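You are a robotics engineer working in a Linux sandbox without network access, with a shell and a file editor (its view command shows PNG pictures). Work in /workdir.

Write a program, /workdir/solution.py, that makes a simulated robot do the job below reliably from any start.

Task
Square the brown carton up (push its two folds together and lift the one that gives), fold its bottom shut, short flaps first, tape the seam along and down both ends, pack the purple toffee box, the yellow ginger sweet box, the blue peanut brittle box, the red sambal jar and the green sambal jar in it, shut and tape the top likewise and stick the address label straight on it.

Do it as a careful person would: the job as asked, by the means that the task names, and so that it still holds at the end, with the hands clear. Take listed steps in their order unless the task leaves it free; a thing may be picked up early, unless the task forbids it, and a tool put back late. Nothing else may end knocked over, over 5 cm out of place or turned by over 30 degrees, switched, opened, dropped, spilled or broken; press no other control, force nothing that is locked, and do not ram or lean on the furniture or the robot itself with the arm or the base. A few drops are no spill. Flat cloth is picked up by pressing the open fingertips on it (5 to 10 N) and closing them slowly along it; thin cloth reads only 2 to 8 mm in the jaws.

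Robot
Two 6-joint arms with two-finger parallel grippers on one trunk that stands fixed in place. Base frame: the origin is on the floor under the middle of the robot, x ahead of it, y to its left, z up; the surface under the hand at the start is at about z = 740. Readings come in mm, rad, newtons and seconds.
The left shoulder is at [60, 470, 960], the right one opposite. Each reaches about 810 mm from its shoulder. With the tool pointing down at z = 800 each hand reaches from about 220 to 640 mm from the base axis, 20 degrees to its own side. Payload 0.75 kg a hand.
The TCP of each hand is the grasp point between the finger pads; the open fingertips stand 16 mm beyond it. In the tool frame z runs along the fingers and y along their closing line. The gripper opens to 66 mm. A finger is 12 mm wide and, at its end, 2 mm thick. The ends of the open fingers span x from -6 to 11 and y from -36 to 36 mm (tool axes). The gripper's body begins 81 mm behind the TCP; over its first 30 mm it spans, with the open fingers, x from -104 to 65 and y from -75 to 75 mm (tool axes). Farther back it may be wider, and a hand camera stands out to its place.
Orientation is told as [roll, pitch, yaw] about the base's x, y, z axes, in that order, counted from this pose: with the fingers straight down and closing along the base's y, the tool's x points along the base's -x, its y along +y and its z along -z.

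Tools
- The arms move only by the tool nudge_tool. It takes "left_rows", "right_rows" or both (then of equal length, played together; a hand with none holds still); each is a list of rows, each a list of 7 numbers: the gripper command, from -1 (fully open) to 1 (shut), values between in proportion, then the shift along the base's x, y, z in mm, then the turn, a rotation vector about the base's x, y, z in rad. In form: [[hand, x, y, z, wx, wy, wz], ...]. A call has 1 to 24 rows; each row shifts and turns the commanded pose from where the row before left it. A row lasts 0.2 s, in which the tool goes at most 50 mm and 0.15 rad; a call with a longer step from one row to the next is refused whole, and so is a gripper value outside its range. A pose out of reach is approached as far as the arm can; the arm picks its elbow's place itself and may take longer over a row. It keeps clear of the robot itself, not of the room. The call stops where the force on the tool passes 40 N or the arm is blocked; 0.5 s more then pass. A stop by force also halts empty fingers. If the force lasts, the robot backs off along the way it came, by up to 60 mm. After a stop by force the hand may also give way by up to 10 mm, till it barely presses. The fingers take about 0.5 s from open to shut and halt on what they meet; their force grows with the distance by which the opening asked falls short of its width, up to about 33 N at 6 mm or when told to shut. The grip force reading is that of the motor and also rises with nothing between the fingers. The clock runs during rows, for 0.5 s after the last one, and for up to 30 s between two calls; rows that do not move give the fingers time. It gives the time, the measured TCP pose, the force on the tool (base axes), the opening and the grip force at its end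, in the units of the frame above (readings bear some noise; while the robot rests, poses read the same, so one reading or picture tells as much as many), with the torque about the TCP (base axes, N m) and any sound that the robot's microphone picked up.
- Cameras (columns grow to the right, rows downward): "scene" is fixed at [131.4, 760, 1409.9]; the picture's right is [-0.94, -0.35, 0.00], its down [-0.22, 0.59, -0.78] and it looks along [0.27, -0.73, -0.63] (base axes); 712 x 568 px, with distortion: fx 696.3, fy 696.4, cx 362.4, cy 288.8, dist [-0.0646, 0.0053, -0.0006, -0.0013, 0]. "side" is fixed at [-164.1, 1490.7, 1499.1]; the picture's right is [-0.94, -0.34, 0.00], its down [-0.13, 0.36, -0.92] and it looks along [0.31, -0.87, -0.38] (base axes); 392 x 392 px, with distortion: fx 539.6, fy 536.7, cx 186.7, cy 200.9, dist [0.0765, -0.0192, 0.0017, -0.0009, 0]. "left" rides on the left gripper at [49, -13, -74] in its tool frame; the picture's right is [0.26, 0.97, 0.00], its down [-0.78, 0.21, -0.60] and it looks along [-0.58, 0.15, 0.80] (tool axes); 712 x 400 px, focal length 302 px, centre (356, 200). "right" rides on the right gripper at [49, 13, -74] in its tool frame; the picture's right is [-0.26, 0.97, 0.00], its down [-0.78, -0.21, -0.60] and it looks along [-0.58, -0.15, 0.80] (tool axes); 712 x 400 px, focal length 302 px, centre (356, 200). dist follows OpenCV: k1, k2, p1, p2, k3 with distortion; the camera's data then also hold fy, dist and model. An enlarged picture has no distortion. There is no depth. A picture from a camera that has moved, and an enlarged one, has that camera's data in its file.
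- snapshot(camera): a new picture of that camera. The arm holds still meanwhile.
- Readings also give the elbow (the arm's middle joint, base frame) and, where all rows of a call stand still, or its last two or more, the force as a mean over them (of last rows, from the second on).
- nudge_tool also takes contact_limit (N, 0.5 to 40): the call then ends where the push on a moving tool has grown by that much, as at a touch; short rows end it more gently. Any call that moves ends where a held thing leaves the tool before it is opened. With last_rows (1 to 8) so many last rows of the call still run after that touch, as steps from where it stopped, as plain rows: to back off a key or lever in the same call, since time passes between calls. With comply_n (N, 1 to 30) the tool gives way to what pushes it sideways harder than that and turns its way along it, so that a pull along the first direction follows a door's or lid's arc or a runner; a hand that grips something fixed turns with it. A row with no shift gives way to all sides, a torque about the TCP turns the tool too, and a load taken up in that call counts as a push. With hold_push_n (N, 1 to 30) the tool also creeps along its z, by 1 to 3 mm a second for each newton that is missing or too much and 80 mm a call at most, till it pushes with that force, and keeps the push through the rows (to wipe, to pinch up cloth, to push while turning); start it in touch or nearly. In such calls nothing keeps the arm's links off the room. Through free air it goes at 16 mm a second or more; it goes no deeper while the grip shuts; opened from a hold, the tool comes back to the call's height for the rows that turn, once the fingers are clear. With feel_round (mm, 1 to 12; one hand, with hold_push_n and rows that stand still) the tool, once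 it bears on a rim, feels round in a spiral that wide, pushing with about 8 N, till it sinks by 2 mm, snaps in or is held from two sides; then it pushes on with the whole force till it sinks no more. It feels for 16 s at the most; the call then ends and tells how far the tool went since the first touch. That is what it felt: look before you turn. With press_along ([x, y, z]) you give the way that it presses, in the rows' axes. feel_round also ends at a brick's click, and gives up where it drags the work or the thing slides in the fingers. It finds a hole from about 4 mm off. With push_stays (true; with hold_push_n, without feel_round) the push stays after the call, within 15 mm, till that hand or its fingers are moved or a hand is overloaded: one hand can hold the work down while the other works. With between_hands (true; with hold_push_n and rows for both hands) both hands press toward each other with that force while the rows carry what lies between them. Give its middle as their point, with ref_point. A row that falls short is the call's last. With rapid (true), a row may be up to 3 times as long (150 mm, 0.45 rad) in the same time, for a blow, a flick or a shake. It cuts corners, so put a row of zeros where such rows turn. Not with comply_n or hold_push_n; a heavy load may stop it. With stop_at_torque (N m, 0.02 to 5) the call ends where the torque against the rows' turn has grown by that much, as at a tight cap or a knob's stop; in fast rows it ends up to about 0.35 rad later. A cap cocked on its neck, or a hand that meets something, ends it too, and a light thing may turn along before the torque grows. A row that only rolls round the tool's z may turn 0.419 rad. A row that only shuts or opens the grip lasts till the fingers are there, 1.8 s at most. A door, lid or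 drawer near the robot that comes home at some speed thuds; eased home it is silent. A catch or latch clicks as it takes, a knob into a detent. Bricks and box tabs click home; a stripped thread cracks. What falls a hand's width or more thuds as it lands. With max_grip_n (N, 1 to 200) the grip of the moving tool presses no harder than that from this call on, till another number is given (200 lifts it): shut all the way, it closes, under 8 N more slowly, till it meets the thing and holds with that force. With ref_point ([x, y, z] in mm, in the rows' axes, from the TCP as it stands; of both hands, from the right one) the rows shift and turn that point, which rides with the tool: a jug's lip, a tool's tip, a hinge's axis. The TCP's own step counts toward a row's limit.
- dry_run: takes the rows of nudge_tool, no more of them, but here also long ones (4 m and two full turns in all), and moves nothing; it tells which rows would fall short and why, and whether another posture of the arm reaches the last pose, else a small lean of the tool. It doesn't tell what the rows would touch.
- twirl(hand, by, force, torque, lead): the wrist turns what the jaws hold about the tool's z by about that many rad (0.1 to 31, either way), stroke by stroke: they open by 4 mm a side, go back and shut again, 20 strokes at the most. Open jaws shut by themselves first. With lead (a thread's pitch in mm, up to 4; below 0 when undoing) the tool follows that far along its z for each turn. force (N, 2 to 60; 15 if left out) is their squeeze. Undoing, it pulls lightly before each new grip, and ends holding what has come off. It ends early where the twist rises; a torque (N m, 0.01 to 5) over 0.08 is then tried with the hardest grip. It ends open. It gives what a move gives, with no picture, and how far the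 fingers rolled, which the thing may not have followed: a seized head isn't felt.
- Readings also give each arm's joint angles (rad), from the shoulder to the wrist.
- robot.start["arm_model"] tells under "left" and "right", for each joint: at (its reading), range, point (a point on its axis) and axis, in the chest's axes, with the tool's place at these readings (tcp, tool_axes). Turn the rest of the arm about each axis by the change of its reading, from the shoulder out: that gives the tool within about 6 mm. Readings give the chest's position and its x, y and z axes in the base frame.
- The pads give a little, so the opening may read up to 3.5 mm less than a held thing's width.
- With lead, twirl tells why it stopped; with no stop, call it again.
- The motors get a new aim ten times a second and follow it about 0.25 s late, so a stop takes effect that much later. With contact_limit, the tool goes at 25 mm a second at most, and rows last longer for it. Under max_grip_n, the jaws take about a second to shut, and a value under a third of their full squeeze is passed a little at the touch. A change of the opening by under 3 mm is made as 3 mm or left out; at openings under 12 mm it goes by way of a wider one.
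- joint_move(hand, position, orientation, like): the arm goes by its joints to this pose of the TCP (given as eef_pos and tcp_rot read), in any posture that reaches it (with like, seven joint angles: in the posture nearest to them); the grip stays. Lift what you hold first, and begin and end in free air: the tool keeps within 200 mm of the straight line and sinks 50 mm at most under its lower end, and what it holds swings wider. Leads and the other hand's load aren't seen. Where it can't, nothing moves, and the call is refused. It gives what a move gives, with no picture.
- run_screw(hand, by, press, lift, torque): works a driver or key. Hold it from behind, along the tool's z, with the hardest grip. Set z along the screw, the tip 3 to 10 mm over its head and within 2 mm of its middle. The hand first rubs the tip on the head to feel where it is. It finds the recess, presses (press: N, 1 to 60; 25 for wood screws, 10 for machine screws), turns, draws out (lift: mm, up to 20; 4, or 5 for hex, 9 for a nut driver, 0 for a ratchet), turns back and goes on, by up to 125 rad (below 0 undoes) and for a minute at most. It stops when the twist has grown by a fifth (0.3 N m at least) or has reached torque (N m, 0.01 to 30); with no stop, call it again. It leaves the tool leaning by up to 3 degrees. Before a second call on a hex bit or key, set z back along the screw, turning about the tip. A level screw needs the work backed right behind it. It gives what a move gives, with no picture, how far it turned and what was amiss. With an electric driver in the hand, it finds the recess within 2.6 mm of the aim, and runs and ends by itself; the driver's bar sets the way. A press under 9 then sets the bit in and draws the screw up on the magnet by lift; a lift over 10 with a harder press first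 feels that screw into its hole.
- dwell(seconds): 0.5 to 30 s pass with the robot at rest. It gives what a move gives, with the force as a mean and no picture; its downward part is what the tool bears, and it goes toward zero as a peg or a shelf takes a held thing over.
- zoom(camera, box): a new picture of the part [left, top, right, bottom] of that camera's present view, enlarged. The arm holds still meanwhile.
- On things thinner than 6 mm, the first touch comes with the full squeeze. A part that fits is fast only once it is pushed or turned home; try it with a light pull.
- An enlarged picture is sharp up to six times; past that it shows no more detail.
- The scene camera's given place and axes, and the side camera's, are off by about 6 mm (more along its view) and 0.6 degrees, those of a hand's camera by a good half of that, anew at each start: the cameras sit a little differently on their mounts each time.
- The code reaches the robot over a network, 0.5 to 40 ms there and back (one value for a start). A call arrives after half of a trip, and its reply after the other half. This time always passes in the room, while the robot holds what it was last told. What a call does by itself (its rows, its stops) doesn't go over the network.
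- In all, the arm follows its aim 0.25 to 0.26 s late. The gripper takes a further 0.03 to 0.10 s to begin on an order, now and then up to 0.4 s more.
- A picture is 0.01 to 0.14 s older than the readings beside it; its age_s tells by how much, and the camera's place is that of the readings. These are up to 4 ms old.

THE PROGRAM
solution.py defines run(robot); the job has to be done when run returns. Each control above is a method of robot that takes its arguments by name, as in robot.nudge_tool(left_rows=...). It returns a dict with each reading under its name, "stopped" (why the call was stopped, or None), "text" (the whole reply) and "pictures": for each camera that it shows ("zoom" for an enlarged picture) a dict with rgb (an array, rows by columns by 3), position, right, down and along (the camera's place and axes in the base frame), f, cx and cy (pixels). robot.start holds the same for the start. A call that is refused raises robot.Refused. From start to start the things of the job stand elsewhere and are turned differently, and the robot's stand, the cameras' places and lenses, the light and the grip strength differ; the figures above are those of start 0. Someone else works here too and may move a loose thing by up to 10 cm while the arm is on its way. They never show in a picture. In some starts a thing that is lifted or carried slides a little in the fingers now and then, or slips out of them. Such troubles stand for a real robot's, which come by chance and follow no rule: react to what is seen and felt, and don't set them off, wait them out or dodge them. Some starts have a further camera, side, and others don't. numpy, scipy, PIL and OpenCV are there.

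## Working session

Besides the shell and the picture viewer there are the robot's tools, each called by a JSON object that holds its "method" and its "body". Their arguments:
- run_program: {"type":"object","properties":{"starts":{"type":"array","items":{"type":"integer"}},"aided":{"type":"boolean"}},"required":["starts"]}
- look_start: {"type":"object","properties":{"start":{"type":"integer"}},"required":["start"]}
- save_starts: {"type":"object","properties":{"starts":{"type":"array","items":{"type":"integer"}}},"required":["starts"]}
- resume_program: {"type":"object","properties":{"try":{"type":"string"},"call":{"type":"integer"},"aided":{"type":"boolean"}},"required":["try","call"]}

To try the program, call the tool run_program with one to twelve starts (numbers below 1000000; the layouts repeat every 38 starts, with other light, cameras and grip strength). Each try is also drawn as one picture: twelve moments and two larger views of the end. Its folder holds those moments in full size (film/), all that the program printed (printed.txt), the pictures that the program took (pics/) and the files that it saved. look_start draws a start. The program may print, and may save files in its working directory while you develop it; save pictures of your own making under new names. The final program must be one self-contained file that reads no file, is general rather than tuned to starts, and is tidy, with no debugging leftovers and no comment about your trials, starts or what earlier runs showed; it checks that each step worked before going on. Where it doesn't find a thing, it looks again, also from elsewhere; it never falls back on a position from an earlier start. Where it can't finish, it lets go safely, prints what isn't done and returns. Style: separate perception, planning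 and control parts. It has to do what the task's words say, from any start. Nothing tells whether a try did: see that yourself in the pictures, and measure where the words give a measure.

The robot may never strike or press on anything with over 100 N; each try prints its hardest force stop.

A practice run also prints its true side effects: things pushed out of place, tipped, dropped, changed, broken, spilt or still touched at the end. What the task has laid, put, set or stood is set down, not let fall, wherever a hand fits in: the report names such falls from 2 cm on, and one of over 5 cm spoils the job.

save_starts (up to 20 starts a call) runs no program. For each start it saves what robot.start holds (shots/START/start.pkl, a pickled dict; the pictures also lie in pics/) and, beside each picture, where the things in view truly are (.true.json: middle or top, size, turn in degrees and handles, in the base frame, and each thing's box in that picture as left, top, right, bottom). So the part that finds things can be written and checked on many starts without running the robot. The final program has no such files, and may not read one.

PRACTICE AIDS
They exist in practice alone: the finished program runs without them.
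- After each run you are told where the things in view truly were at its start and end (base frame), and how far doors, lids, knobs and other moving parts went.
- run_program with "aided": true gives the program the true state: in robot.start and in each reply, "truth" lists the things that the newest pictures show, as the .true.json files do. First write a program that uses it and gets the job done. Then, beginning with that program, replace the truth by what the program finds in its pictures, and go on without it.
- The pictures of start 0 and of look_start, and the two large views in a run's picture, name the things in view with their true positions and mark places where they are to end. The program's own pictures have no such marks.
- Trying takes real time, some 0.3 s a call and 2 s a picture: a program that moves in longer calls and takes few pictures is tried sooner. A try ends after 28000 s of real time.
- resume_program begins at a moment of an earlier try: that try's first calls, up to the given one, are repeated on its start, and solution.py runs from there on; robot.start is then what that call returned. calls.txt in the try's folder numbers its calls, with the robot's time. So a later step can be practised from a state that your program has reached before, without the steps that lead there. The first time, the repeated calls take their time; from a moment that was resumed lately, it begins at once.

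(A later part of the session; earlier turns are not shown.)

```bash
cd /workdir; cat src/40_control* src/44_taping*
```

```text
# ======================================================================================================
# Control
# ======================================================================================================

STIFFNESS = vec(80, 260, 215, 55, 100, 22) * 1000
TORQUE_NOISE = vec(400, 600, 800, 200, 700, 50)
FRICTION = vec(0.23, 0.6, 0.47, 0.16, 0.13, 0.28) * DEG
SAG = vec(0, 0.69, 0.69, 0.67, 0.4, 0) * DEG
OVERTRAVEL = vec(0, 0, 0.13, 0, 0, 0)


class Arm(Kinematics):
    """An arm with its readings and with what it has been told. `point` is the spot of the tool that is steered."""

    def __init__(self, side):
        super().__init__(side)
        self.side, self.point = side, TIP
        self.q = self.sent = self.goal = self.last = None
        self.bias, self.sense = np.zeros(6), np.zeros(6)
        self.depth = self.effort = 0.0
        self.grip = -1.0
        self.width = self.squeeze = 0.0
        self.force, self.torque = np.zeros(3), np.zeros(3)
        self.load, self.weight, self.held_width = np.zeros((0, 4)), 0.0, 0.0

    def read(self, reply):
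        self.q = np.delete(np.array(reply[self.side + "_joint angles"], float), 2)
        self.width, self.squeeze = reply[self.side + "_grip_width"], reply[self.side + "_finger_force"]
        self.force, self.torque = vec(*reply[self.side + "_contact_force"]), vec(*reply[self.side + "_wrist_torque"]) * 1000

    def forget_aim(self):
        self.sent, self.goal, self.last = self.q.copy(), self.q.copy(), self.q.copy()
        self.bias, self.depth, self.effort = np.zeros(6), 0.0, 0.0

    def hold(self, load, weight=0.0, point=TIP):
        """Notes what the fingers hold, as balls in the tool's frame."""
        self.load, self.weight, self.point, self.held_width = load, weight, point, self.held_width or self.width

    def unload(self):
        self.load, self.weight, self.point, self.held_width = np.zeros((0, 4)), 0.0, TIP, 0.0

    def open_to(self, gap):
        self.grip = float(np.clip(1 - gap / 33, -1, 1))

    @property
    def now(self):
        return self.pose(self.q)

    @property
    def aim(self):
        return self.pose(self.goal)

    @property
    def where(self):
        p, axes = self.now
        return p + axes @ self.point

    @property
    def miss(self):
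        """From where the steered point is to where it should be."""
        p, axes = self.aim
        return p + axes @ self.point - self.where

    def levers(self, q, local):
        """How a point of the tool moves with each joint."""
        p, tool, elbow, wrist, axes = self.chain(q)
        return np.cross(axes, p + tool @ local - [self.shoulder, self.shoulder, elbow, wrist, wrist, wrist])

    def load_torques(self, q):
        return self.levers(q, self.load[0, :3])[:, 2] * self.weight if self.weight else 0.0

    def command(self, q, force=np.zeros(3)):
        """The angles to ask for so that the soft joints come to q, against their friction and a force to exert."""
        self.sense = np.clip(self.sense + (q + self.bias - self.last) / (0.25 * DEG), -1, 1)
        self.last = q + self.bias
        weights = np.r_[self.levers(q, -Z * WRIST)[:3, 2] / FOREARM, self.levers(q, 0 * Z)[3:, 2] / WRIST]
        torques = self.levers(q, self.point) @ force + self.load_torques(q)
        return np.clip(self.last + SAG * weights + self.sense * FRICTION + torques / STIFFNESS, JOINT_LOW - OVERTRAVEL, JOINT_HIGH)

    @property
    def felt(self):
        """The force on the steered point. With a long load it is best told from the joints that have least friction."""
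        if not self.weight:
            return self.force
        torques = self.levers(self.q, 0 * Z) @ self.force + np.array(self.chain(self.q)[4]) @ self.torque + self.load_torques(self.q)
        levers = self.levers(self.q, self.point) / TORQUE_NOISE[:, None]
        return np.linalg.solve(levers.T @ levers + np.eye(3) / 16, levers.T @ (torques / TORQUE_NOISE))

    def correct(self, push=None):
        """Learns from the last move. Along a push the aim follows the tool, and the force is corrected instead."""
        goal, miss = self.goal, self.miss
        if push is not None:
            along, newtons = push
            self.depth = float(np.clip(-miss @ along, -40, 40))
            self.effort = float(np.clip(self.effort + 0.5 * (newtons + self.felt @ along), -8, 6))
            aside = miss + along * self.depth
            goal = self.nearest(goal, shifted(self.aim, along * self.depth - aside / max(1, norm(aside) / 3)), self.point)
        elif self.force @ unit(miss + 1e-9) < -22:
            return
        self.bias = np.clip(self.bias + 0.7 * (goal - self.q), -0.1, 0.1)


class Rig:
    """Both arms. The joints are soft, so every call ends with a correction for the next one."""

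    def __init__(self, robot):
        self.robot = robot
        self.left, self.right = self.arms = [Arm(side) for side in SIDES]
        self.heard = ""
        self.take(robot.start)
        self.regain(*self.arms)

    def other(self, arm):
        return self.right if arm is self.left else self.left

    def take(self, reply):
        for arm in self.arms:
            arm.read(reply)
        self.heard += "".join(line for line in reply["text"].split("\n") if line.startswith("heard"))

    def wait(self, seconds):
        self.take(self.robot.dwell(seconds=seconds))

    def regain(self, *arms):
        """Tells the arms to be where they are, so that their commanded poses are known."""
        for arm in arms:
            arm.forget_aim()
            sent = arm.command(arm.q)
            p, axes = arm.read_pose(sent)
            angles = Rotation.from_matrix(axes * (-1, 1, -1)).as_euler("xyz")
            try:
                self.take(self.robot.joint_move(hand=arm.side, position=p.tolist(), orientation=angles.tolist(),
                                                like=np.insert(sent, 2, 0).tolist()))
                arm.sent = sent
            except self.robot.Refused:
                pass

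    def play(self, ways, pace, tries=3, **options):
        """Takes the arms through their joint waypoints together, at `pace` mm a row at most."""
        steps = {arm: [arm.sent] for arm in ways}
        for goals in zip(*ways.values()):
            count = max(self._row_count(arm, steps[arm][-1], q, pace) for arm, q in zip(ways, goals))
            for arm, q in zip(ways, goals):
                steps[arm] += list(np.linspace(steps[arm][-1], q, count + 1)[1:])
        for first in range(0, len(next(iter(steps.values()))) - 1, 24):
            rows = {}
            for arm in ways:
                poses = [arm.read_pose(q) for q in steps[arm][first:first + 25]]
                rows[arm.side + "_rows"] = [[arm.grip, *map(float, b[0] - a[0]), *map(float, rotvec(b[1] @ a[1].T))]
                                            for a, b in zip(poses, poses[1:])]
                arm.sent = steps[arm][first:first + 25][-1]
            reply = self.robot.nudge_tool(**rows, **options)
            self.take(reply)
            stopped = reply["stopped"] or ""
            slip = re.search(r"row (\d+) .(\w+) hand.: the held thing left", stopped)
            short = re.search(r"row (\d+): [^;]*; short by (?!0\.)", reply["text"])
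            empty = [arm for arm in ways if arm.width < 0.4 * arm.held_width or slip and slip[2] == arm.side and len(arm.load)]
            if not stopped and not short and not empty:
                continue
            aims = {arm: (arm.goal, arm.bias) for arm in ways}
            self.regain(*ways)
            if empty:
                empty[0].unload()
                raise Slip("the " + empty[0].side + " hand has lost what it held")
            if stopped and not slip or not tries:
                raise Touch("an arm could not go on: " + (stopped or "it is at the end of its reach"))
            for arm in ways:
                arm.goal, arm.bias = aims[arm]
            inset = 0.03 * (4 - tries) * (not slip)
            rest = {arm: np.clip(steps[arm][first + int((slip or short)[1]):], JOINT_LOW - OVERTRAVEL + inset, JOINT_HIGH - inset)
                    for arm in ways}
            return self.play(rest, pace, tries - 1, **options)

    @staticmethod
    def _row_count(arm, a, b, pace):
        poses = [arm.read_pose(q) for q in np.linspace(a, b, 9)]
        need = max(max(norm(n[0] - p[0]) / pace, norm(rotvec(n[1] @ p[1].T)) / min(0.14, pace / 200))
                   for p, n in zip(poses, poses[1:]))
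        return max(1, int(np.ceil(8 * need)), int(np.ceil(np.abs(a - b).max() / 0.2)))

    def swing(self, ways, pace=46):
        """Moves through free air by joint waypoints."""
        for arm, way in ways.items():
            arm.bias, arm.depth, arm.effort, arm.goal = arm.bias * (0, 0.4, 0.4, 0, 0, 0), 0.0, 0.0, way[-1]
        self.play({arm: [arm.command(q) for q in way] for arm, way in ways.items()}, pace)
        for arm in ways:
            arm.correct()

    def follow(self, paths, pace=25, push=None, brace=None, learn=True, **options):
        """Moves the tools through poses.

        `push` maps an arm to a direction and the force to keep along it, `brace` to a force that it will have to exert.
        """
        push, brace, ways = push or {}, brace or {}, {arm: [] for arm in paths}
        for arm, poses in paths.items():
            along, newtons = push.get(arm, (np.zeros(3), 0.0))
            if arm not in push:
                arm.depth = arm.effort = 0.0
            for pose in poses:
                arm.goal = arm.nearest(arm.goal, pose, arm.point)
                deeper = arm.nearest(arm.goal, shifted(pose, along * arm.depth), arm.point)
                ways[arm].append(arm.command(deeper, along * (newtons + arm.effort) + brace.get(arm, 0)))
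        self.play(ways, pace, **options)
        for arm in paths if learn else ():
            arm.correct(push.get(arm))

    def line(self, goals, pace=25, push=None, brace=None, **options):
        """Moves the tools straight to their poses."""
        count = max(max(norm(pose[0] - arm.aim[0]) / 40, norm(rotvec(pose[1] @ arm.aim[1].T)) / 0.25)
                    for arm, pose in goals.items())
        shares = np.linspace(0, 1, int(count) + 2)[1:]
        self.follow({arm: [blend(arm.aim, pose, t) for t in shares] for arm, pose in goals.items()}, pace, push, brace, **options)

    def feel(self, arm, pose, newtons):
        """Moves a tool straight to a pose unless it meets something; tells whether it got there."""
        try:
            self.line({arm: pose}, contact_limit=newtons)
        except Touch:
            return False
        return True

    def settle(self, *arms, within=2.0, tries=4):
        """Corrects until the tools are where they should be."""
        for _ in range(tries):
            off = [arm for arm in arms if norm(arm.miss) > within or np.abs(arm.goal - arm.q).max() > within / 60]
            if not off:
                return
            self.follow({arm: [arm.aim] for arm in off})

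    def press(self, push, tries=4):
        """Pushes the tools on from where they should be until they bear on something."""
        for _ in range(tries):
            before = {arm: arm.depth for arm in push}
            self.follow({arm: [arm.aim] for arm in push}, push=push)
            if all(abs(arm.depth - before[arm]) < 1.5 for arm in push):
                return

    @staticmethod
    def ease(*arms):
        """Ends the arms' pushes: their aims stay where the pushes have taken the tools."""
        for arm in arms:
            arm.goal = arm.nearest(arm.goal, shifted(arm.aim, -arm.miss), arm.point)
            arm.depth = arm.effort = 0.0

    def set_fingers(self, gaps, newtons=200):
        """Opens or shuts fingers while the tools stand still."""
        for arm, gap in gaps.items():
            arm.open_to(gap)
        self.play({arm: [arm.sent] * (2 if newtons == 200 else 5) for arm in gaps}, 25, max_grip_n=newtons)

    def go(self, arm, q, obstacles, wanted=35.0, pace=46):
        """Takes an arm round the obstacles and the other arm to these joint angles."""
        other = self.other(arm)
        self.swing({arm: plan_route(arm, np.asarray(q, float), obstacles, arm_balls(other, other.q), wanted)}, pace)


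class Eyes:
    """The cameras, with what is known of their errors."""

    def __init__(self, rig):
        self.rig, self.errors, self.gains = rig, {}, {}

    def look(self, source):
        arm = dict(zip(SIDES, self.rig.arms)).get(source)
        view = View(self.rig.robot.snapshot(camera=source)["pictures"][source], source, arm, self.gains.get(source, 1.0))
        if self.errors:
            view.place, view.axes = view.corrected(self.errors[source], arm)
        return view

    def look_all(self):
        return [self.look(source) for source in ("scene",) + SIDES]

    def calibrate(self, views):
        """Learns the errors of cameras and joints from the views and corrects these; returns points seen in them."""
        arms = dict(zip(SIDES, self.rig.arms))
        self.gains = {source: white_balance([v for v in views if v.source == source]) for source in ("scene",) + SIDES}
        for view in views:
            view.colours = sort_colours(view.rgb * self.gains[view.source])
        calibration = Calibration(views, arms)
        if calibration.agree.sum() < 200:
            raise Trouble("the pictures have too little in common to calibrate the arms")
        self.errors = calibration.errors
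        for view in views:
            view.place, view.axes = view.corrected(self.errors[view.source], arms.get(view.source))
        for side, arm in arms.items():
            arm.zero = self.errors[side][6:]
        return calibration.points


def press_beside_seam(rig, carton):
    rig.line({rig.left: shifted(anchor_pose(carton), Z * 12)})
    rig.line({rig.left: anchor_pose(carton)}, 10)
    rig.press({rig.left: (-Z, Taping.HOLD)}, 2)


class Taping:
    """One pass of the tape gun: up the far wall (face 1), along the top (0) and down the near wall (-1).

    The left hand holds the carton down, and so also tells when it slides. A spot is (along, up, tilt of the gun).
    """

    HOLD, WALL, OVER = 17, END + ROLLER_RADIUS, TOP + ROLLER_RADIUS

    def __init__(self, rig, carton, hand, bare):
        self.rig, self.carton, self.hand, self.bare = rig, carton, hand, bare
        self.held_at = rig.left.where

    def move(self, spots, pace, push=None, learn=False):
        """Returns where the roller has got to in the carton's frame."""
        left, right, carton = self.rig.left, self.rig.right, self.carton
        carton.centre, self.held_at = carton.centre + flat(left.where - self.held_at), left.where
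        self.rig.follow({right: [self.hand.rolling(carton, *spot) for spot in spots]}, pace, push and {right: push}, learn=learn)
        DEV.tp(spots[-1] + (push[1] * 10 if push else 0,))
        return (right.where - carton.centre) @ carton.axes

    def back_up(self, face):
        """The left hand leans against the push that is to come."""
        left = self.rig.left
        self.rig.follow({left: [left.aim]}, push={left: (-Z, self.HOLD)}, brace={left: self.carton.axes[:, 0] * face * 3.5}, learn=False)

    def on_top(self, stops, newtons=6.0):
        for along in stops:
            spot = along, self.OVER, np.interp(along, (-112, 25, 110), (46, 12, -4))
            if self.move([spot], 7, (-Z, newtons), True)[2] < self.OVER - 15:
                raise Astray("the roller has run off the top")

    def on_wall(self, face, heights, tilt):
        """Where the wall is bare, it is pressed harder until tape is heard to come off the roll."""
        rig, inward, before = self.rig, -self.carton.axes[:, 0] * face, self.rig.heard.count("rip")
        rig.right.depth = 2.0

        def press(up, newtons):
            if self.move([(face * self.WALL, up, tilt)], 7, (inward, newtons), True)[0] * face < self.WALL - 32:
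                raise Astray("the roller has run off the wall")

        press(heights[0], 3.5)
        for count, up in enumerate(heights[1:-1], 1):
            for newtons in (4.0, 4.8, 5.5, 6.2, 7.0):
                press(up, newtons)
                if newtons > 5 and face not in self.bare or rig.heard.count("rip") >= before + count:
                    break
            rig.right.effort = min(rig.right.effort, 0.0)
        press(heights[-1], 2.5)

    def run(self):
        rig, left = self.rig, self.rig.left
        self.back_up(1)
        rig.line({rig.right: self.hand.rolling(self.carton, self.WALL + 14, 2, -18)}, 15)
        rig.settle(rig.right, within=3, tries=2)
        self.on_wall(1, (2, 13, 38, 44), -19)
        self.move([(self.WALL, self.OVER + 4, -12)], 7, (-self.carton.axes[:, 0], 0.5))
        for more in (5, 10, 16):
            if self.move([(END - 20, self.OVER + more, -5)], 10)[0] < END - 10:
                break
        self.back_up(0)
        self.on_top([END - 21], 4.0)
        self.on_top([END - 17, END - 17, 80, 45])
        if left.width > 10:
            rig.follow({left: [left.aim]})
            rig.line({left: shifted(left.aim, Z * 25)}, 10)
            left.open_to(0)
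            press_beside_seam(rig, self.carton)
            self.held_at = left.where
        self.on_top([20, -8, -40, -75, -98, -111])
        self.move([(-END - 8, self.OVER, 50)], 7, (-Z, 4.0))
        for more in (2, 7, 13):
            if self.move([(-self.WALL - more, TOP + 4, 53), (-self.WALL - more, TOP - 8, 56)], 10)[2] < TOP - 2:
                break
        self.back_up(-1)
        self.on_wall(-1, (44, 37, 13, 2), 58)
        self.move([(-155, 4, 50), (-185, 10, 35), (-215, 25, 22), (-235, 55, 12), (-240, 110, 10)], 10)
        rig.follow({left: [left.now, shifted(left.now, Z * 20), shifted(left.now, Z * 60 + self.carton.axes[:, 1] * 30)]}, 15, learn=False)

    def lift(self):
        """Takes the gun off the carton, wherever it is."""
        right, carton = self.rig.right, self.carton
        along = (right.where - carton.centre) @ carton.axes[:, 0]
        away = shifted(right.now, carton.axes[:, 0] * 30 * np.sign(along) * (abs(along) > 90))
        self.rig.follow({right: [away, shifted(away, Z * (carton.centre[2] + 110 - right.where[2]))]}, 12, learn=False)
```

```bash
cd /workdir; cat src/52* src/54* src/58* src/60* src/62*
```

```text
    def square_up(self):
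        """Pushes the folds together, lifts the one that gives and bends the creases on until they rest square."""
        for bite in (4.0, 5.0, 3.2, 4.4, 5.6):
            self.place_blank()
            hands = FoldHands(self.left, self.right, self.place.blank, bite)
            try:
                opened = self.open_blank(hands)
                if opened:
                    self.bend_over(hands)
            except Touch:
                opened = False
                self.rig.line({arm: shifted(arm.now, Z * 70 + hands.u * 25 * arm.sign) for arm in self.rig.arms}, 15)
            self.left.point = self.right.point = TIP
            if opened:
                self.watch()
                self.see_carton(corner=True, reach=20)
                return
        raise Trouble("the flat carton would not open")

    def open_blank(self, hands):
        """The left fingertips are a stop for one fold; the right outer fingertip bites into the other and lifts it."""
        rig, left, right, u = self.rig, self.left, self.right, hands.u
        left.open_to(0)
        right.open_to(hands.GAP)
        a, b = self.place.blank.place - u * 216, self.place.blank.place + u * 218 + Z * 3.5
        for arm, pose in ((left, hands.stop(a + Z * 45)), (right, hands.lifter(b + Z * 45))):
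            rig.go(arm, best_way(arm, [(0, [pose], None)])[2], self.place.obstacles(), 12)
        rig.line({left: hands.stop(a + Z * 14), right: hands.lifter(b + Z * 14)})
        rig.settle(left, right, within=2.5, tries=2)
        rig.follow({left: [hands.stop(a)], right: [hands.lifter(b)]})
        rig.press({left: (-Z, 4.5), right: (-Z, 4.5)})
        a = left.where
        b = at_height(a + u * 412, right.where[2])
        rig.ease(left, right)
        span = 0.0
        for lift, newtons in ((0, 6), (0, 12), (0, 19), (10, 20), (22, 19), (40, 15), (60, 12), (78, 9)):
            rig.follow({left: [hands.stop(a)], right: [hands.lifter(b + Z * lift, hands.steep - lift / 8)]}, 6,
                       {left: (-Z, 6), right: (-u, newtons)}, {left: u * (newtons - 3), right: -Z * 5 * (lift == 0)})
            DEV.sq('l', lift, right.miss)
            span = span if lift else norm(right.where - left.where)
            if span < 394:
                break
        else:
            if norm(right.where - left.where) < span - 4.5:
                return True
            rig.follow({right: [hands.lifter(b + u * 4 + Z * 6)]}, 10)
        rig.line({arm: shifted(arm.now, Z * 70 + u * 15 * arm.sign) for arm in rig.arms})
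        return False

    def bend_over(self, hands):
        """Raises the short walls and leans them well past upright, so that they spring back square."""
        rig, left, right, u = self.rig, self.left, self.right, hands.u
        a = left.where
        hinge = a + u * 2 * HALF_LENGTH + Z * BOARD
        done = np.arctan2(right.where[2] - hinge[2], (right.where - hinge) @ u) / DEG
        rig.ease(left, right)
        for degrees in (43, 56, 68, 80, 90):
            arc = np.linspace(done, degrees, 3)[1:]
            shifts = [u * np.interp(t, (38, 86), (0, 115)) for t in arc]
            radial = mix(u, Z, degrees * DEG)
            rig.follow({right: [hands.on_arc(hinge + s, t) for t, s in zip(arc, shifts)],
                        left: [hands.stop(a + s + Z * np.interp(t, (30, 43), (2, 7)), np.interp(t, (40, 80), (52, 43)))
                               for t, s in zip(arc, shifts)]},
                       10, {right: (-radial, 8)}, {left: u * 8, right: cross(radial, hands.v) * degrees / 22})
            DEV.sq('a', degrees, right.miss)
            done = degrees
        hinge = at_height(left.where + u * 2 * HALF_LENGTH, hinge[2])
        for degrees in (96, 112):
            radial = mix(u, Z, degrees * DEG)
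            rig.follow({right: [hands.on_arc(hinge, degrees)]}, 10, {right: (-radial, 15)}, {right: cross(radial, hands.v) * 5})
            if degrees < 100:
                rig.follow({left: [shifted(left.aim, Z * 15 - u * 50), shifted(left.aim, Z * 110 - u * 160)]}, 35)
            DEV.sq('a', degrees, right.miss)
        for degrees in (124, 134, 134):
            rig.follow({right: [hands.on_arc(hinge, degrees)]}, 10, brace={right: -Z * 13})
            hinge = hinge - flat(right.miss)
            DEV.sq('a', degrees, right.miss)
        rig.wait(4)
        rig.follow({right: [hands.on_arc(hinge, t, more) for t, more in ((125, 2), (112, 6), (100, 12), (90, 25), (90, 90))]}, 12)
        self.place.carton = Carton(at_height(hinge - u * HALF_LENGTH, TABLE + BOARD + HALF_WIDTH),
                                   np.column_stack([u, Z, -hands.v]), np.pi / 2)

    def see_carton(self, guesses=None, views=None, **options):
        """Fits the carton, or the best of several guesses at how it rests, to new pictures."""
        views = views or self.eyes.look_all()
        for more in ({}, {"reach": 45}):
            best = max((guess.fitted(views, **{**options, **more}) for guess in guesses or [self.place.carton]), key=lambda c: c.score)
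            if best.score > 0:
                self.place.carton = best
                DEV.seen()
                return best
        raise Trouble("the carton was not seen where it should be")

    def stand_up(self):
        """Pinches the uppermost bottom flap of the lying carton and stands the carton on its top flaps."""
        rig, left, carton = self.rig, self.left, self.place.carton
        u, v = carton.axes[:, 0], -carton.axes[:, 2]
        hinge, onward, normal = carton.flap(3, 0.0)
        axes = frame(mix(v, u, 37 * DEG), x=-u)
        grasp = hinge + onward * 64 + normal * BOARD / 2 - u * 35, axes
        left.open_to(50)
        before = shifted(grasp, -axes[:, 2] * 60)
        rig.go(left, best_way(left, [(0, [before, grasp], None)])[2], self.place.obstacles(), 15)
        rig.settle(left, within=4, tries=2)
        rig.line({left: grasp})
        rig.settle(left, within=2.5, tries=2)
        rig.set_fingers({left: 0})
        if not 1 < left.width < 6:
            raise Trouble("the flap was missed")
        turn, path = wrap(WORK_YAW - carton.yaw), []
        for t in np.linspace(0, 1, 16)[1:]:
            pitch = np.interp(t, (0.1, 0.75), (0, 90)) * DEG
            low = (HALF_WIDTH + BOARD) * np.cos(pitch) + (HALF_HEIGHT + FLAP) * np.sin(pitch)
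            centre = at_height(carton.centre + (self.work - carton.centre) * t, TABLE + low + np.interp(t, (0, 0.1, 0.75, 1), (0, 30, 30, 14)))
            path.append(shifted(turned(grasp, rot_z(turn * np.interp(t, (0.4, 1), (0, 1))) @ rot(-u * pitch), carton.centre), centre - carton.centre))
        rig.follow({left: path[:8]})
        rig.follow({left: path[8:]})
        rig.settle(left, within=4, tries=2)
        rig.line({left: shifted(path[-1], -Z * 15)}, 8)
        held = left.width > 1
        rig.set_fingers({left: 50})
        rig.line({left: shifted(path[-1], -path[-1][1][:, 2] * 50)})
        self.place.carton = Carton(at_height(self.work, TABLE + FLAP + HALF_HEIGHT), rot_z(WORK_YAW), carton.corner)
        self.watch()
        self.see_carton(corner=True)

    def take_flaps(self, *hands):
        """Lowers the open fingers over the edges of standing flaps."""
        rig, above = self.rig, {}
        for hand in hands:
            hand.arm.open_to(hand.gap)
            above[hand.arm] = hand.pose(hand.degrees, 108)
            rig.go(hand.arm, best_way(hand.arm, [(0, [above[hand.arm]], None)])[2], self.place.obstacles(), 10)
        rig.settle(*above, within=3.5, tries=2)
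        rig.line({hand.arm: hand.pose(hand.degrees) for hand in hands})
        DEV.fl('take')

    def bend_flaps(self, hands, stages):
        """Folds flaps through the stages, given in degrees."""
        for degrees in stages:
            paths = {hand.arm: [hand.pose(t) for t in np.linspace(hand.degrees, degrees, 4)[1:]] for hand in hands}
            self.rig.follow(paths, 12, brace={hand.arm: hand.resistance(degrees) for hand in hands})
            for hand in hands:
                hand.degrees, hand.carton.upper[hand.k] = degrees, max(0, degrees) * DEG
            DEV.fl(degrees)

    def crease(self, hand):
        """Bends a short flap so far beyond shut that it will stay down."""
        self.bend_flaps([hand], (115, 135, OVER, OVER))
        self.rig.wait(8)

    def leave_flaps(self, *hands):
        self.rig.follow({hand.arm: [hand.pose(t) for t in np.linspace(hand.degrees, 78, 4)[1:]] + [shifted(hand.pose(78), Z * 75)]
                         for hand in hands})
        for hand in hands:
            hand.carton.upper[hand.k] = 86 * DEG

    def fold_short_flaps(self, offset, slant, flip):
        """Folds both short flaps and creases the far one; the arguments tell how the left hand stands."""
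        carton = self.place.carton
        carton.upper[:], carton.corner = 0, np.pi / 2
        stances = np.array([(0, 14, 12), (60, 25, 15), (95, 27, 18), (148, -2, 18)])
        near = FlapHand(self.left, carton, 0, 32, offset, stances * (1, 1, slant), flip)
        far = FlapHand(self.right, carton, 1, 32, 9, stances * (1, 1, -1), -1)
        self.take_flaps(near, far)
        self.bend_flaps([near, far], (20, 45, 70, 88))
        self.crease(far)
        return near, far

    def front_flap(self, offset):
        return FlapHand(self.right, self.place.carton, 2, 36, offset, ((0, 0, 24), (40, 12, 28), (90, 30, 30)), -1)

    def back_flap(self):
        return FlapHand(self.left, self.place.carton, 3, 38, -60, ((0, 0, -28), (40, 12, -28), (90, 26, -28)))

    def straddle(self, back):
        """Leaves the left hand holding both long flaps down, astride the seam."""
        rig, left, right, carton = self.rig, self.left, self.right, self.place.carton
        rig.follow({left: [back.pose(90, 66, 0)]}, 6, brace={left: -Z * 10})
        DEV.fl('both')
        rig.follow({right: [shifted(right.aim, Z * 30), shifted(right.aim, Z * 90 + carton.axes @ (50, -50, 0))], left: [left.aim] * 2},
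                   12, brace={left: -Z * 17})
        carton.upper[:] = np.pi / 2
        DEV.fl('end')

    def shut_bottom(self):
        """Both short flaps are creased to stay down, and the hands fold the long ones against each other."""
        near, far = self.fold_short_flaps(-9, 1, -1)
        self.bend_flaps([far], (95,))
        self.crease(near)
        self.leave_flaps(near, far)
        self.see_carton()
        front, back = self.front_flap(-35), self.back_flap()
        self.take_flaps(back, front)
        self.bend_flaps([front, back], (15, 35, 55, 72, 88, 90))
        self.straddle(back)

    def shut_top(self):
        """The goods leave no room to crease the near flap, so it is held until a long flap lies on it."""
        rig, left, right = self.rig, self.left, self.right
        near, far = self.fold_short_flaps(22, 0.4, 1)
        self.leave_flaps(far)
        self.bend_flaps([near], (96,))
        front = self.front_flap(0)
        self.take_flaps(front)
        self.bend_flaps([front], (15, 35, 55, 72, 88, 90))
        front.gap = 8
        right.open_to(front.gap)
        rig.follow({right: [front.pose(90)] * 3}, 6, brace={right: -Z * 9}, learn=False)
        rig.follow({right: [front.pose(90)]}, brace={right: -Z * 16})
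        rig.follow({left: [near.pose(92), shifted(near.pose(90), Z * 30), shifted(near.pose(90), Z * 100)]})
        near.carton.upper[0] = np.pi / 2
        self.see_carton()
        back = self.back_flap()
        self.take_flaps(back)
        self.bend_flaps([back], (15, 35, 55, 72, 88, 90))
        self.straddle(back)

    def squeeze(self, clamp, poses, pitches, newtons):
        """Moves the carton through poses while the hands press against it."""
        n = poses[-1][1][:, 1]
        self.rig.follow({self.left: [clamp.left(pose, pitch) for pose, pitch in zip(poses, pitches)],
                         self.right: [clamp.right(pose) for pose in poses]},
                        20, brace={self.left: -n * newtons, self.right: n * newtons}, learn=False)
        DEV.cl(poses[-1])
        if abs((self.left.where - self.right.where) @ n - 2 * (HALF_WIDTH + BOARD + 3)) > 18:
            raise Slip("the carton is not between the hands")

    def take_carton(self, clamp, pose, pitch):
        rig, left, right = self.rig, self.left, self.right
        left.open_to(66)
        right.open_to(0)
        for arm, before in ((left, clamp.left(pose, pitch, 25)), (right, clamp.right(pose, 25))):
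            rig.go(arm, best_way(arm, [(0, [before], None)])[2], self.place.obstacles(), 15)
        rig.settle(left, right, within=3.5, tries=2)
        rig.follow({left: [clamp.left(pose, pitch)], right: [clamp.right(pose)]}, 10, learn=False)
        self.squeeze(clamp, [pose], [pitch], 10)

    def leave_carton(self, across):
        self.rig.follow({arm: [shifted(arm.aim, -across * arm.sign * away) for away in (2, 25)] for arm in self.rig.arms}, 10, learn=False)

    def slide_carton(self, point, yaw, newtons):
        """Slides the carton over the table between the hands until it is seen at its place."""
        for more in (0, 4, 7, 9):
            carton = self.place.carton
            start = level_pose(carton.centre, carton.axes[:, 1])
            end = at_height(point, carton.centre[2]), rot_z(yaw)
            if norm(start[0] - end[0]) < 20 and norm(rotvec(end[1] @ start[1].T)) < 6 * DEG:
                return
            clamp, way = Clamp(-45, 14 if carton.centre[2] < TABLE + 80 else -14), [blend(start, end, t / 6) for t in range(1, 7)]
            try:
                self.take_carton(clamp, start, 42)
                for part in (way[:3], way[3:]):
                    self.squeeze(clamp, part, [42] * 3, newtons + more)
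                    carton.centre, carton.axes = chained(part[-1], chained(inverse(start), carton.pose))
                    start = part[-1]
            except Slip:
                pass
            self.leave_carton(start[1][:, 1])
            self.watch()
            self.see_carton(reach=20)
        raise Trouble("the carton could not be slid to its place")

    def roll_carton(self):
        """Lifts the carton about its centre of weight and turns it toward upright; looks how it hangs before it sets it down."""
        carton, clamp = self.place.carton, Clamp(0, 0)
        grip, across, high = carton.at(*BALANCE), carton.axes[:, 1], PACK_PLACE + Z * 192
        roll = 0.0 if carton.axes[2, 2] < -0.5 else np.pi / 2
        end = roll - carton.roll if roll else np.pi

        def move(points, rolls):
            self.squeeze(clamp, [level_pose(p, across, r) for p, r in zip(points, rolls)], rolling_pitch(rolls), 17)

        self.take_carton(clamp, level_pose(grip, across, roll), rolling_pitch(roll))
        move([at_height(grip, high[2])], [roll])
        across = heading(PACK_YAW + np.pi / 2)
        for rolls in np.split(np.linspace(roll, end, 13)[1:], 4):
            move([high] * 3, rolls)
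        carton.centre, carton.axes = placed(high, rot_z(PACK_YAW), BALANCE)
        hanging = carton.swung(self.eyes.look_all())
        DEV.say('hangs', hanging.roll / DEG, hanging.share, hanging.at(*BALANCE) - high)
        if hanging.score <= 0:
            raise Slip("the carton is not between the hands")
        self.place.carton, last = way_to_rest(hanging, end)
        rolls = np.linspace(end, last, int(abs(last - end) / 0.25) + 2)
        move([high] * len(rolls), rolls)
        low = high + Z * (self.place.carton.at(*BALANCE) - hanging.at(*BALANCE))
        move([low + Z * 20], [last])
        move([low + Z * 8, low - Z * 3], [last] * 2)

    def turn_over(self):
        """Turns the carton onto its taped bottom."""
        self.slide_carton(PACK_PLACE, PACK_YAW, 11)
        carton = self.place.carton
        carton.axes, carton.corner = carton.axes @ rot_y(np.pi), np.pi - carton.corner
        carton.upper, carton.lower = carton.lower, carton.upper
        for _ in range(4):
            try:
                self.roll_carton()
            except Slip:
                pass
            self.leave_carton(carton.axes[:, 1])
            self.watch()
            carton = self.see_carton([self.place.carton.resting(k * np.pi / 2) for k in range(4)], reach=20)
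            if carton.axes[2, 2] > 0.9:
                return self.slide_carton(PACK_PLACE, PACK_YAW, 11)
        raise Trouble("the carton could not be turned over")

    def bring_back(self):
        """Slides the packed carton to where the hands can shut and tape it."""
        self.watch()
        self.see_carton()
        self.slide_carton(self.work, WORK_YAW, 15)

    def pack(self):
        """Puts the goods into the carton, so that its far end stays free for the flap there."""
        for colour, slot in SLOTS.items():
            thing = self.place.piece[colour]
            for _ in range(10):
                if self.place.level_at(thing.place) > TABLE:
                    break
                try:
                    self.pack_one(thing, slot)
                except Slip:
                    self.after_slip(thing, self.left)
            else:
                raise Trouble("the " + thing.name + " could not be packed")
            self.place.goods.remove(thing)

    def pack_one(self, thing, slot):
        rig, left, place = self.rig, self.left, self.place
        ways = functools.partial(grasp_ways, leans=[(slot.lean + more * DEG, abs(more) / 10) for more in (0, -3, 4)])
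        if thing.lies or not can_reach(left, ways(thing), place.around(thing)):
            return self.set_aside(thing)
        held = self.pick(thing, left, ways)
        if not held:
            return
        level = FLOOR + (place.piece[slot.on].size[2] if slot.on else 0)
        rig.go(left, best_way(left, [(0, slot.way(place.carton, thing, held, level), None)])[2], place.obstacles(thing), 15, CARRYING_PACE)
        for aside in (0, 7, -7, 13, -13):
            above, entry, low, *rest = slot.way(place.carton, thing, held, level, aside)
            rig.line({left: entry})
            rig.settle(left, within=3, tries=2)
            if rig.feel(left, low, 14):
                break
        else:
            raise Trouble("the hand could not get into the carton")
        rig.settle(left, within=3, tries=1)
        DEV.pk('low', thing)
        rig.follow({left: rest}, 8, learn=False)
        DEV.pk('at', thing)
        left.unload()
        rig.set_fingers({left: thing.size[1] + 12})
        out = shifted(rest[-1], -rest[-1][1][:, 2] * 22)
        rig.follow({left: [out, shifted(low, Z * 25), entry, above]}, 25, learn=False)
        thing.place, thing.yaw, thing.level = at_height(rest[-1][0], level), place.carton.yaw, level
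        if not place.carton.holds(thing, self.eyes.look("left")):
            self.inspect(thing)

    def take_label(self):
        """Pinches the end of the label that sticks out and peels it off the feeder."""
        rig, right, place, label = self.rig, self.right, self.place, self.place.label
        self.watch(self.left)
        self.see_label()
        right.open_to(40)
        onward = place.behind_label()
        (before, at), self.label_hand, q = best_way(right, label_ways(place), place.obstacles(label), 40)
        rig.go(right, q, place.obstacles(), 15)
        rig.settle(right, within=2.5, tries=3)
        rig.line({right: at}, 12)
        rig.settle(right, within=2, tries=2)
        rig.set_fingers({right: 0})
        DEV.lb('shut')
        rig.follow({right: [shifted(at, Z * up + onward * on) for up, on in ((20, 0), (45, 5), (80, 5), (130, -20))]}, 10)
        right.hold(self.label_hand.load())
        DEV.lb('up')

    def stick_label(self):
        """Lays the label on the top beside the seam; the left hand holds it down while the right one lets go."""
        rig, left, right, carton = self.rig, self.left, self.right, self.see_carton()
        s, n = carton.axes[:, 0], carton.axes[:, 1]

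        def spot(along, up=0.0):
            return placed(carton.at(along, -42, HALF_HEIGHT + BOARD + up), frame(-Z - n * 0.5 + s * 0.45, y=n), TIP)

        above, near, *arc = self.label_hand.laying(carton.at(-57, -42, HALF_HEIGHT + BOARD), -s)
        rig.go(right, best_way(right, [(0, [above] + arc, None)])[2], self.place.obstacles(), 20, 30)
        rig.line({right: near})
        rig.settle(right, within=2, tries=3)
        DEV.lb('near')
        rig.follow({right: arc[:3]}, 6)
        DEV.lb('touch')
        rig.follow({right: arc[3:]}, 6)
        DEV.lb('flat')
        right.unload()
        left.open_to(0)
        rig.go(left, best_way(left, [(0, [spot(-45, 30)], None)])[2], self.place.obstacles(), 15)
        rig.line({left: spot(-45, 8)})
        rig.settle(left, within=3, tries=1)
        for along in (-45, -25, -5):
            rig.follow({left: [spot(along, 7)]}, 10, learn=False)
            rig.follow({left: [spot(along)]}, 8, brace={left: -Z * 11}, learn=False)
            if along < -5:
                rig.follow({left: [spot(along, 7)]}, 10, learn=False)
        DEV.lb('held')
        rig.set_fingers({right: 14})
        DEV.lb('open')
        for back in (10, 25, 50):
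            rig.follow({right: [shifted(arc[-1], s * back + Z * 3)]}, 6)
            DEV.lb(back)
        rig.line({left: shifted(left.aim, Z * 70 - s * 40)})
        right.open_to(0)
        for along in (46, 28, 10):
            at = self.label_hand.pose(carton.at(along, -42, HALF_HEIGHT + BOARD), -s, 12)
            rig.follow({right: [shifted(right.aim, Z * 20), shifted(at, Z * 20), shifted(at, Z * 5)]}, 10, learn=False)
            rig.follow({right: [at]}, 8, brace={right: -Z * 11}, learn=False)
            DEV.lb(along)
        rig.line({right: shifted(right.aim, Z * 60)})
        self.watch()
        DEV.lb('end')
```

```bash
cd /workdir; grep -H "held thing left\|  SLIP\|Slip(" runs/*/log.txt | cut -c1-200 | tail -30; ls runs | sed 's/.*start//' | sort -n | uniq -c | awk '{printf "%s(%s) ",$2,$1}'; ls runs/109_start45 | head -40
```

```text
runs/071_start26/log.txt:  [178] stopped in row 4 (left hand): the held thing left the tool; the commanded pose is now the measured one 
runs/071_start26/log.txt:sol.Trouble: an arm was stopped: stopped in row 4 (left hand): the held thing left the tool; the commanded pose is now the measured one
runs/072_start26/log.txt:  [204] stopped in row 3 (right hand): the held thing left the tool; the commanded pose is now the measured one 
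runs/072_start26/log.txt:sol.Trouble: an arm was stopped: stopped in row 3 (right hand): the held thing left the tool; the commanded pose is now the measured one
runs/093_start20/log.txt:  [71] stopped in row 5 (left hand): the held thing left the tool; the commanded pose is now the measured one 
runs/093_start20/log.txt:  [100] stopped in row 1 (left hand): the held thing left the tool; the commanded pose is now the measured one 
runs/093_start20/log.txt:FAIL Slip('the left hand has lost what it held') @ clear_room:1489 > carry:1470 > line:1259 > follow:1250 > play:1211
runs/106_start45/log.txt:  [102] stopped in row 6 (left hand): the held thing left the tool; the commanded pose is now the measured one 
runs/106_start45/log.txt:  SLIP green sambal jar [303.4 134.9 917.1] [266.0, 86.0, 765.0] 148.0 89 True
runs/106_start49/log.txt:  [112] stopped in row 6 (left hand): the held thing left the tool; the commanded pose is now the measured one 
runs/106_start49/log.txt:  SLIP red sambal jar [596.4  85.4 901.3] [604.0, 60.0, 778.0] 86.0 38 True
runs/109_start45/log.txt:  [69] stopped in row 10 (left hand): the held thing left the tool; the commanded pose is now the measured one heard: thud
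runs/109_start45/log.txt:  SLIP blue peanut brittle box [373.1 363.5 898.7] [373.0, 344.0, 757.0] 67.0 0 True
runs/109_start49/log.txt:  [411] stopped in row 12 (left hand): the held thing left the tool; the commanded pose is now the measured one heard: thud
runs/109_start49/log.txt:  SLIP red sambal jar [ 391.5  256.7 1010.2] [549.0, 208.0, 770.0] 116.0 180 True
0(4) 1(2) 3(53) 5(1) 6(1) 7(2) 9(3) 10(1) 12(1) 13(6) 19(1) 20(1) 25(1) 26(29) 28(8) 29(7) 33(6) 36(2) 38(2) 41(2) 43(1) 45(2) 46(1) 47(5) 49(2) 51(1) 57(1) 58(1) 62(1) 73(1) 74(2) calls.txt
film
film.png
log.txt
pics
printed.txt
rec.pkl
solution.py
st_clear_room.pkl
st_fail.pkl
st_pack.pkl
st_shut_bottom.pkl
st_square_up.pkl
st_stand_up.pkl
st_survey.pkl
st_tape.pkl
st_turn_over.pkl
```

```bash
cd /workdir; cat src/22_models*
```

```text
def liking(**weights):
    """How much each colour class speaks for a thing. What isn't named speaks against it, but for DARK."""
    return np.array([{"dark": 0, **weights}.get(name, -1) for name in COLOURS], np.float32)


class Evidence:
    """Pictures, weighed for one kind of thing."""

    def __init__(self, views, weights):
        self.views, self.weights = views, weights
        self.maps = [weights[view.colours] for view in views]

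    def score(self, parts):
        total = 0.0
        for view, weights in zip(self.views, self.maps):
            window, mask = view.outline(parts)
            if mask.size:
                total += cv2.mean(weights[window], mask)[0] * cv2.countNonZero(mask)
        return total

    def support(self, parts):
        """How many pixels within the outlines speak for the thing, and their share of those that tell anything."""
        seen = np.concatenate([weights[window][mask > 0] for weights, (window, mask)
                               in zip(self.maps, (view.outline(parts) for view in self.views))] + [[]])
        pro, contra = seen[seen > 0].sum(), -seen[seen < 0].sum()
        return pro, pro / (pro + contra + 1)


def best_values(score, start, steps, stiffness=0.0, rounds=2):
    """The values near `start` that score best; `stiffness` holds them near it."""
    start, steps = np.asarray(start, float), np.asarray(steps, float)
    x = np.zeros(len(start))
    for size in 0.5 ** np.arange(rounds):
        simplex = x + size * np.vstack([np.zeros(len(x)), np.eye(len(x))])
        x = minimize(lambda v: np.sum(stiffness * v ** 2) - score(start + v * steps), x, method="Nelder-Mead",
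                     options=dict(initial_simplex=simplex, xatol=0.04, fatol=np.inf, maxfev=60 * len(x),
                                  adaptive=len(x) > 4)).x
    return start + x * steps


def slab(centre, size):
    return np.tile(box_corners(size) + centre, (3, 1))


def drum(centre, diameter, height):
    ring = np.array([heading(a) for a in np.arange(12) * np.pi / 6]) * diameter * 0.512
    return np.vstack([ring - Z * height / 2, ring + Z * height / 2]) + centre


class Thing:
    """A rigid thing on the table. Each of its layers is a list of convex solids with the colours to be seen there."""

    def __init__(self, name, size, layers, period=np.pi, middle=0.0):
        self.name, self.size, self.period, self.middle = name, vec(*size), period, middle
        self.layers = [(np.array(solids), weights) for solids, weights in layers]
        self.place, self.yaw, self.level, self.score = None, 0.0, TABLE, 0.0

    lies = False

    @property
    def round(self):
        return self.period == 0

    @property
    def pose(self):
        return self.place, rot_z(self.yaw)

    def block(self):
        return Block(self.place + Z * self.size[2] / 2, self.size, self.yaw)

    def _parts(self, solids, values):
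        return solids @ rot_z(0.0 if self.round else values[2]).T + at_height(values, self.level)

    def _guesses(self, views, region):
        (x0, y0), (x1, y1) = region
        grid = np.stack(np.meshgrid(np.arange(x0, x1, 5.0), np.arange(y0, y1, 5.0), [self.level + self.size[2] - 2]), -1)[:, :, 0]
        votes = np.array([self.layers[0][1][view.colours_at(grid)] for view in views])
        votes = np.where(votes > 0, 3 * votes ** 2, votes).sum(axis=0) / ((votes != 0).sum(axis=0) + 1)
        near, around = (cv2.GaussianBlur(np.maximum(votes, 0).astype(np.float32), (0, 0), self.size[:2].min() / k) for k in (16, 7))
        votes = near - around
        for _ in range(6):
            peak = grid[np.unravel_index(votes.argmax(), votes.shape)]
            votes[np.linalg.norm(grid - peak, axis=2) < self.size[:2].min() * 0.6] = -np.inf
            yield self._turns(peak, 15 * DEG)

    def _turns(self, middle, step):
        yaws = [0.0] if self.round else np.arange(0, self.period, step)
        return [vec(*(middle - heading(yaw) * self.middle)[:2], yaw) for yaw in yaws]

    def locate(self, views, region=None):
        """Looks for the thing within a region (least and greatest x and y) or near its place; tells whether it is there."""
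        region = region or (self.place[:2] - 135, self.place[:2] + 135)
        layers = [(Evidence(views, weights), solids) for solids, weights in self.layers]

        def score(values):
            return sum(evidence.score(self._parts(solids, values)) for evidence, solids in layers)

        def refined(guess):
            return best_values(score, guess, (10, 10, 0.15))

        guesses = sorted((max(group, key=score) for group in self._guesses(views, region)), key=score)[-3:]
        best = max(map(refined, guesses + ([] if self.place is None else [vec(*self.place[:2], self.yaw)])), key=score)
        best = max(best, refined(max(self._turns(flat(best) + heading(best[2]) * self.middle, 5 * DEG), key=score)), key=score)
        pixels, share = self.found = layers[0][0].support(self._parts(layers[0][1], best))
        if pixels < 150 or share < 0.55:
            return False
        self.place, self.score = at_height(best, self.level), score(best)
        self.yaw = 0.0 if self.round else self.yaw + wrap(best[2] - self.yaw, self.period)
        return True


RIVALS = dict(purple=-0.5, yellow=-0.5, blue=-0.5, red=-0.3, green=-0.3)


class Box(Thing):
    """A small box. On its side it looks much the same; its width between the fingers tells how it rests."""

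    def __init__(self, name, size):
        colour = name.split()[0]
        self.colour = COLOURS.index(colour)
        body = [slab(Z * size[2] / 2, size)], liking(**{**RIVALS, colour: 1}, white=0, other=0, card=-0.5, cloth=-0.6,
                                                      orange=0.7 if colour == "yellow" else -1)
        print_on_top = [slab(Z * size[2], vec(*size) * (0.9, 0.58, 0))], liking(white=0.5, other=0.2, card=0)
        super().__init__(name, size, [body, print_on_top])

    def tumble(self):
        self.size[1:] = sorted(self.size[1:], reverse=True)

    def examine(self, views):
        return self.locate(views)

    def fits(self, width):
        if abs(width + 1 - self.size[2]) < 4:
            self.size = self.size[[0, 2, 1]]
        return abs(width + 1 - self.size[1]) < 4.5


class Jar(Thing):
    """A jar that stands or, after a fall, lies with its x toward the lid."""

    def __init__(self, name):
        colour = name.split()[0]
        lid = [drum(Z * 52, 51, 16)], liking(**{**RIVALS, colour: 1}, white=-0.5, other=-0.5)
        whole = liking(**{**RIVALS, "yellow": 0, colour: 1}, white=0.3, other=0.2, card=-0.6)
        super().__init__(name, (51, 51, 60), [lid], period=0)
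        self.colour, self.standing = COLOURS.index(colour), (self.size, self.period, self.layers)
        self.outlines = (Thing(name, (51, 51, 60), [([drum(Z * 30, 50, 60)], whole)], period=0),
                         Thing(name, (60, 51, 51), [([drum(0 * Z, 50, 60) @ rot_y(np.pi / 2).T + Z * 25.5], whole)]))

    @property
    def lies(self):
        return not self.round

    def stand(self):
        self.size, self.period, self.layers = self.standing

    def tumble(self):
        lying = self.outlines[1]
        self.size, self.period, self.layers = lying.size, lying.period, lying.layers

    def examine(self, views):
        """Tells from close pictures whether the jar stands or lies, and at which end the lid is: that is the brighter one."""
        for outline in self.outlines:
            outline.place, outline.level, outline.score = self.place, self.level, 0.0
            outline.locate(views)
        DEV.say('outlines', [(round(o.score), o.place.round(), round(o.yaw / DEG), np.round(o.found, 2)) for o in self.outlines])
        if self.outlines[0].score > self.outlines[1].score:
            self.stand()
            return self.locate(views)
        self.tumble()
        if not self.locate(views):
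            return False
        self.yaw = max(self.yaw, self.yaw + np.pi, key=lambda yaw: sum(self._glow(view, yaw) for view in views))
        DEV.say('glow', [[round(self._glow(view, yaw)) for view in views] for yaw in (self.yaw, self.yaw + np.pi)], self.yaw / DEG)
        return True

    def _glow(self, view, yaw):
        """How bright the jar's colour is round the end that points toward the yaw."""
        normals = np.array([mix(Z, heading(yaw + np.pi / 2), a) for a in np.linspace(-1.5, 1.5, 15)])
        points = self.place + Z * 25.5 + normals * 25 + heading(yaw) * np.arange(19.0, 29, 2)[:, None, None]
        seen = (normals @ unit(view.place - self.place) > 0.3) & (view.colours_at(points) == self.colour)
        return float(((view.rgb_at(points).max(axis=2) / 100.0) ** 2 * seen).sum()) * view.focal[0] / norm(view.place - self.place)

    def fits(self, width):
        return abs(width + 1 - self.size[1]) < 4.5


def make_goods():
    return [Box("purple toffee box", (105, 48, 32)), Box("yellow ginger sweet box", (85, 50, 30)),
            Box("blue peanut brittle box", (95, 45, 35)), Jar("red sambal jar"), Jar("green sambal jar")]


def make_gun():
    body = [slab((-88, -17, 29), (132, 25, 24)), drum(vec(35, 9, 29), 109, 48)], liking(red=1, orange=1, card=0.5, other=0)
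    red = [slab((-88, -17, 29), (132, 25, 24)), drum(vec(35, 9, 54), 74, 1)], liking(red=1, other=0)
    return Thing("tape gun", (307, 125, 58), [body, red], 2 * np.pi, 35.0)


GUN_GRIP, ROLLER, ROLLER_RADIUS = vec(-44, -17, 24), vec(141, -50, 29), 12.0


def gun_seat(pitch, forward=0.0, upward=0.0):
    """The pose of the tape gun in the frame of the tool that holds its handle at this pitch."""
    axes = frame(mix(-Z, X, pitch), y=-Y).T
    return -axes @ (GUN_GRIP + (forward, 0, upward)), axes


def find_gun_seat(gun, views, tool):
    """How the gun has settled between the fingers."""
    layers = [(Evidence(views, weights), solids) for solids, weights in
              ((gun.layers[0][0], liking(red=1, orange=1, card=0, other=0)), gun.layers[1])]

    def parts(solids, values):
        place, axes = chained(tool, gun_seat(*values))
        return solids @ axes.T + place

    best = best_values(lambda v: sum(e.score(parts(solids, v)) for e, solids in layers), (45 * DEG, 0, 0), (0.08, 4, 3), 30.0, 3)
    pixels, share = layers[0][0].support(parts(layers[0][1], best))
    DEV.say('seat', best[0] / DEG, best[1:], pixels, share)
    if pixels < 5000 or share < 0.8:
        raise Trouble("the tape gun is not in the hand as it should be")
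    return gun_seat(*best)


def find_roller(view, gun, axes):
    """By how much, along the given axes, the roller and the tape that runs to it are seen beside where they should be."""
    evidence = Evidence([view], liking(orange=1, card=0.7, red=0.7, other=-0.3, dark=-0.2))
    band = np.vstack([slab(point, (2, 2, 48))[:12] for point in (ROLLER - (9, 6, 0), ROLLER + (-36, 36, 0))])
    parts = np.array([drum(ROLLER, 22, 48), band]) @ gun[1].T + gun[0]
    starts = [vec(across, up) for across in range(-24, 25, 6) for up in (-6, 0, 6)]

    def score(values):
        return evidence.score(parts + axes @ values)

    best = best_values(score, max(starts, key=score), (3, 3), 3.0)
    pixels, share = evidence.support(parts + axes @ best)
    DEV.say('roller', best, pixels, share)
    return best if share > 0.8 and pixels > 500 else np.zeros(2)


def make_label():
    sheet = [slab(Z * 75, (76, 114, 0))], liking(white=1, other=0, red=0, dark=-0.1)
    inner, outer = ([slab(Z * 75, (76 + rim, 114 + rim, 0))] for rim in (6, 50))
    white = 3.0 * (np.arange(len(COLOURS)) == WHITE)
    return Thing("address label", (76, 114, 75), [sheet, (inner, white), (outer, -white)])


def make_blank():
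    """The carton as it lies flat; its x runs from the left fold to the right one."""
    return Thing("flat carton", (410, 271, 12), [([slab(Z * 6, (412, 270, 9))], liking(card=1, orange=0.3, red=0))])


def find_table(views):
    """The least and greatest x and y of the table's top."""
    xs, ys = np.arange(60, 1000, 5.0), np.arange(-1000, 1000, 5.0)
    grid = np.stack(np.meshgrid(xs, ys, [TABLE], indexing="ij"), -1)[:, :, 0]
    seen = np.array([view.colours_at(grid) for view in views])
    top = cv2.morphologyEx(((seen == CLOTH).sum(axis=0) > 0.5 * (seen != DARK).sum(axis=0)).astype(np.uint8),
                           cv2.MORPH_OPEN, np.ones((3, 3), np.uint8))
    rows, columns = np.nonzero(top.sum(axis=1) > 20)[0], np.nonzero(top.sum(axis=0) > 20)[0]
    if not len(rows) or not len(columns):
        raise Trouble("the table was not seen")
    return vec(xs[rows[0]], ys[columns[0]]), vec(xs[rows[-1]], ys[columns[-1]])




class Workplace:
    """What is known of the table and the things on it."""

    def __init__(self):
        self.goods, self.gun, self.label, self.blank = make_goods(), make_gun(), make_label(), make_blank()
        self.piece = {thing.name.split()[0]: thing for thing in self.goods}
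        self.low = self.high = self.clutter = self.carton = None

    @property
    def things(self):
        return self.goods + [self.gun, self.label] + [self.blank] * (self.carton is None)

    def find(self, views, things):
        """Looks all over the table; returns the things that were not found."""
        return [thing for thing in things if not thing.locate(views, (self.low, self.high))]

    def note_clutter(self, points, views):
        """Keeps those points above the table that belong to no known thing, and through which the table is not seen."""
        seen = np.array([view.colours_at(points) for view in views])
        points = points[(seen == CLOTH).sum(axis=0) < 0.3 * (seen != DARK).sum(axis=0)]
        points = points[(points[:, 2] > TABLE + 15) & (points[:, :2] > self.low).all(axis=1) & (points[:, :2] < self.high).all(axis=1)]
        points = points[np.min([thing.block().distance(points) for thing in self.things], axis=0) > 25]
        if len(points) > 4:
            points = points[cKDTree(points).query(points, 4)[0][:, 3] < 45]
            self.clutter = Cloud(np.vstack([points, points * (1, 1, 0.5) + Z * TABLE / 2])) if len(points) else None

    def level_at(self, point):
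        """The height of what a thing rests on there: the table, the flat carton or the floor of the open one."""
        if self.carton is None:
            return TABLE + 12 * (self.blank.block().distance(at_height(point, TABLE + 6)[None])[0] < 0)
        return FLOOR if (np.abs((point - self.carton.centre) @ self.carton.axes)[:2] < (HALF_LENGTH, HALF_WIDTH)).all() else TABLE

    def feeder(self):
        """The label with the feeder that holds it out toward the robot."""
        return Block(self.label.place + self.behind_label() * 14 + Z * 38, (120, 142, 76), self.label.yaw)

    def behind_label(self):
        along = heading(self.label.yaw + np.pi / 2)
        return along * np.sign(along[0])

    def obstacles(self, *but):
        things = [thing.block() for thing in self.things if thing not in but and thing is not self.label]
        others = [self.feeder() if self.label not in but else None, self.clutter, self.carton if self.carton not in but else None]
        return [TABLE_BLOCK] + STAND + things + [other for other in others if other is not None]

    def around(self, thing):
        """What a hand that takes the thing or sets it down keeps clear of."""
        return self.obstacles(thing, self.blank)[1:]
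```

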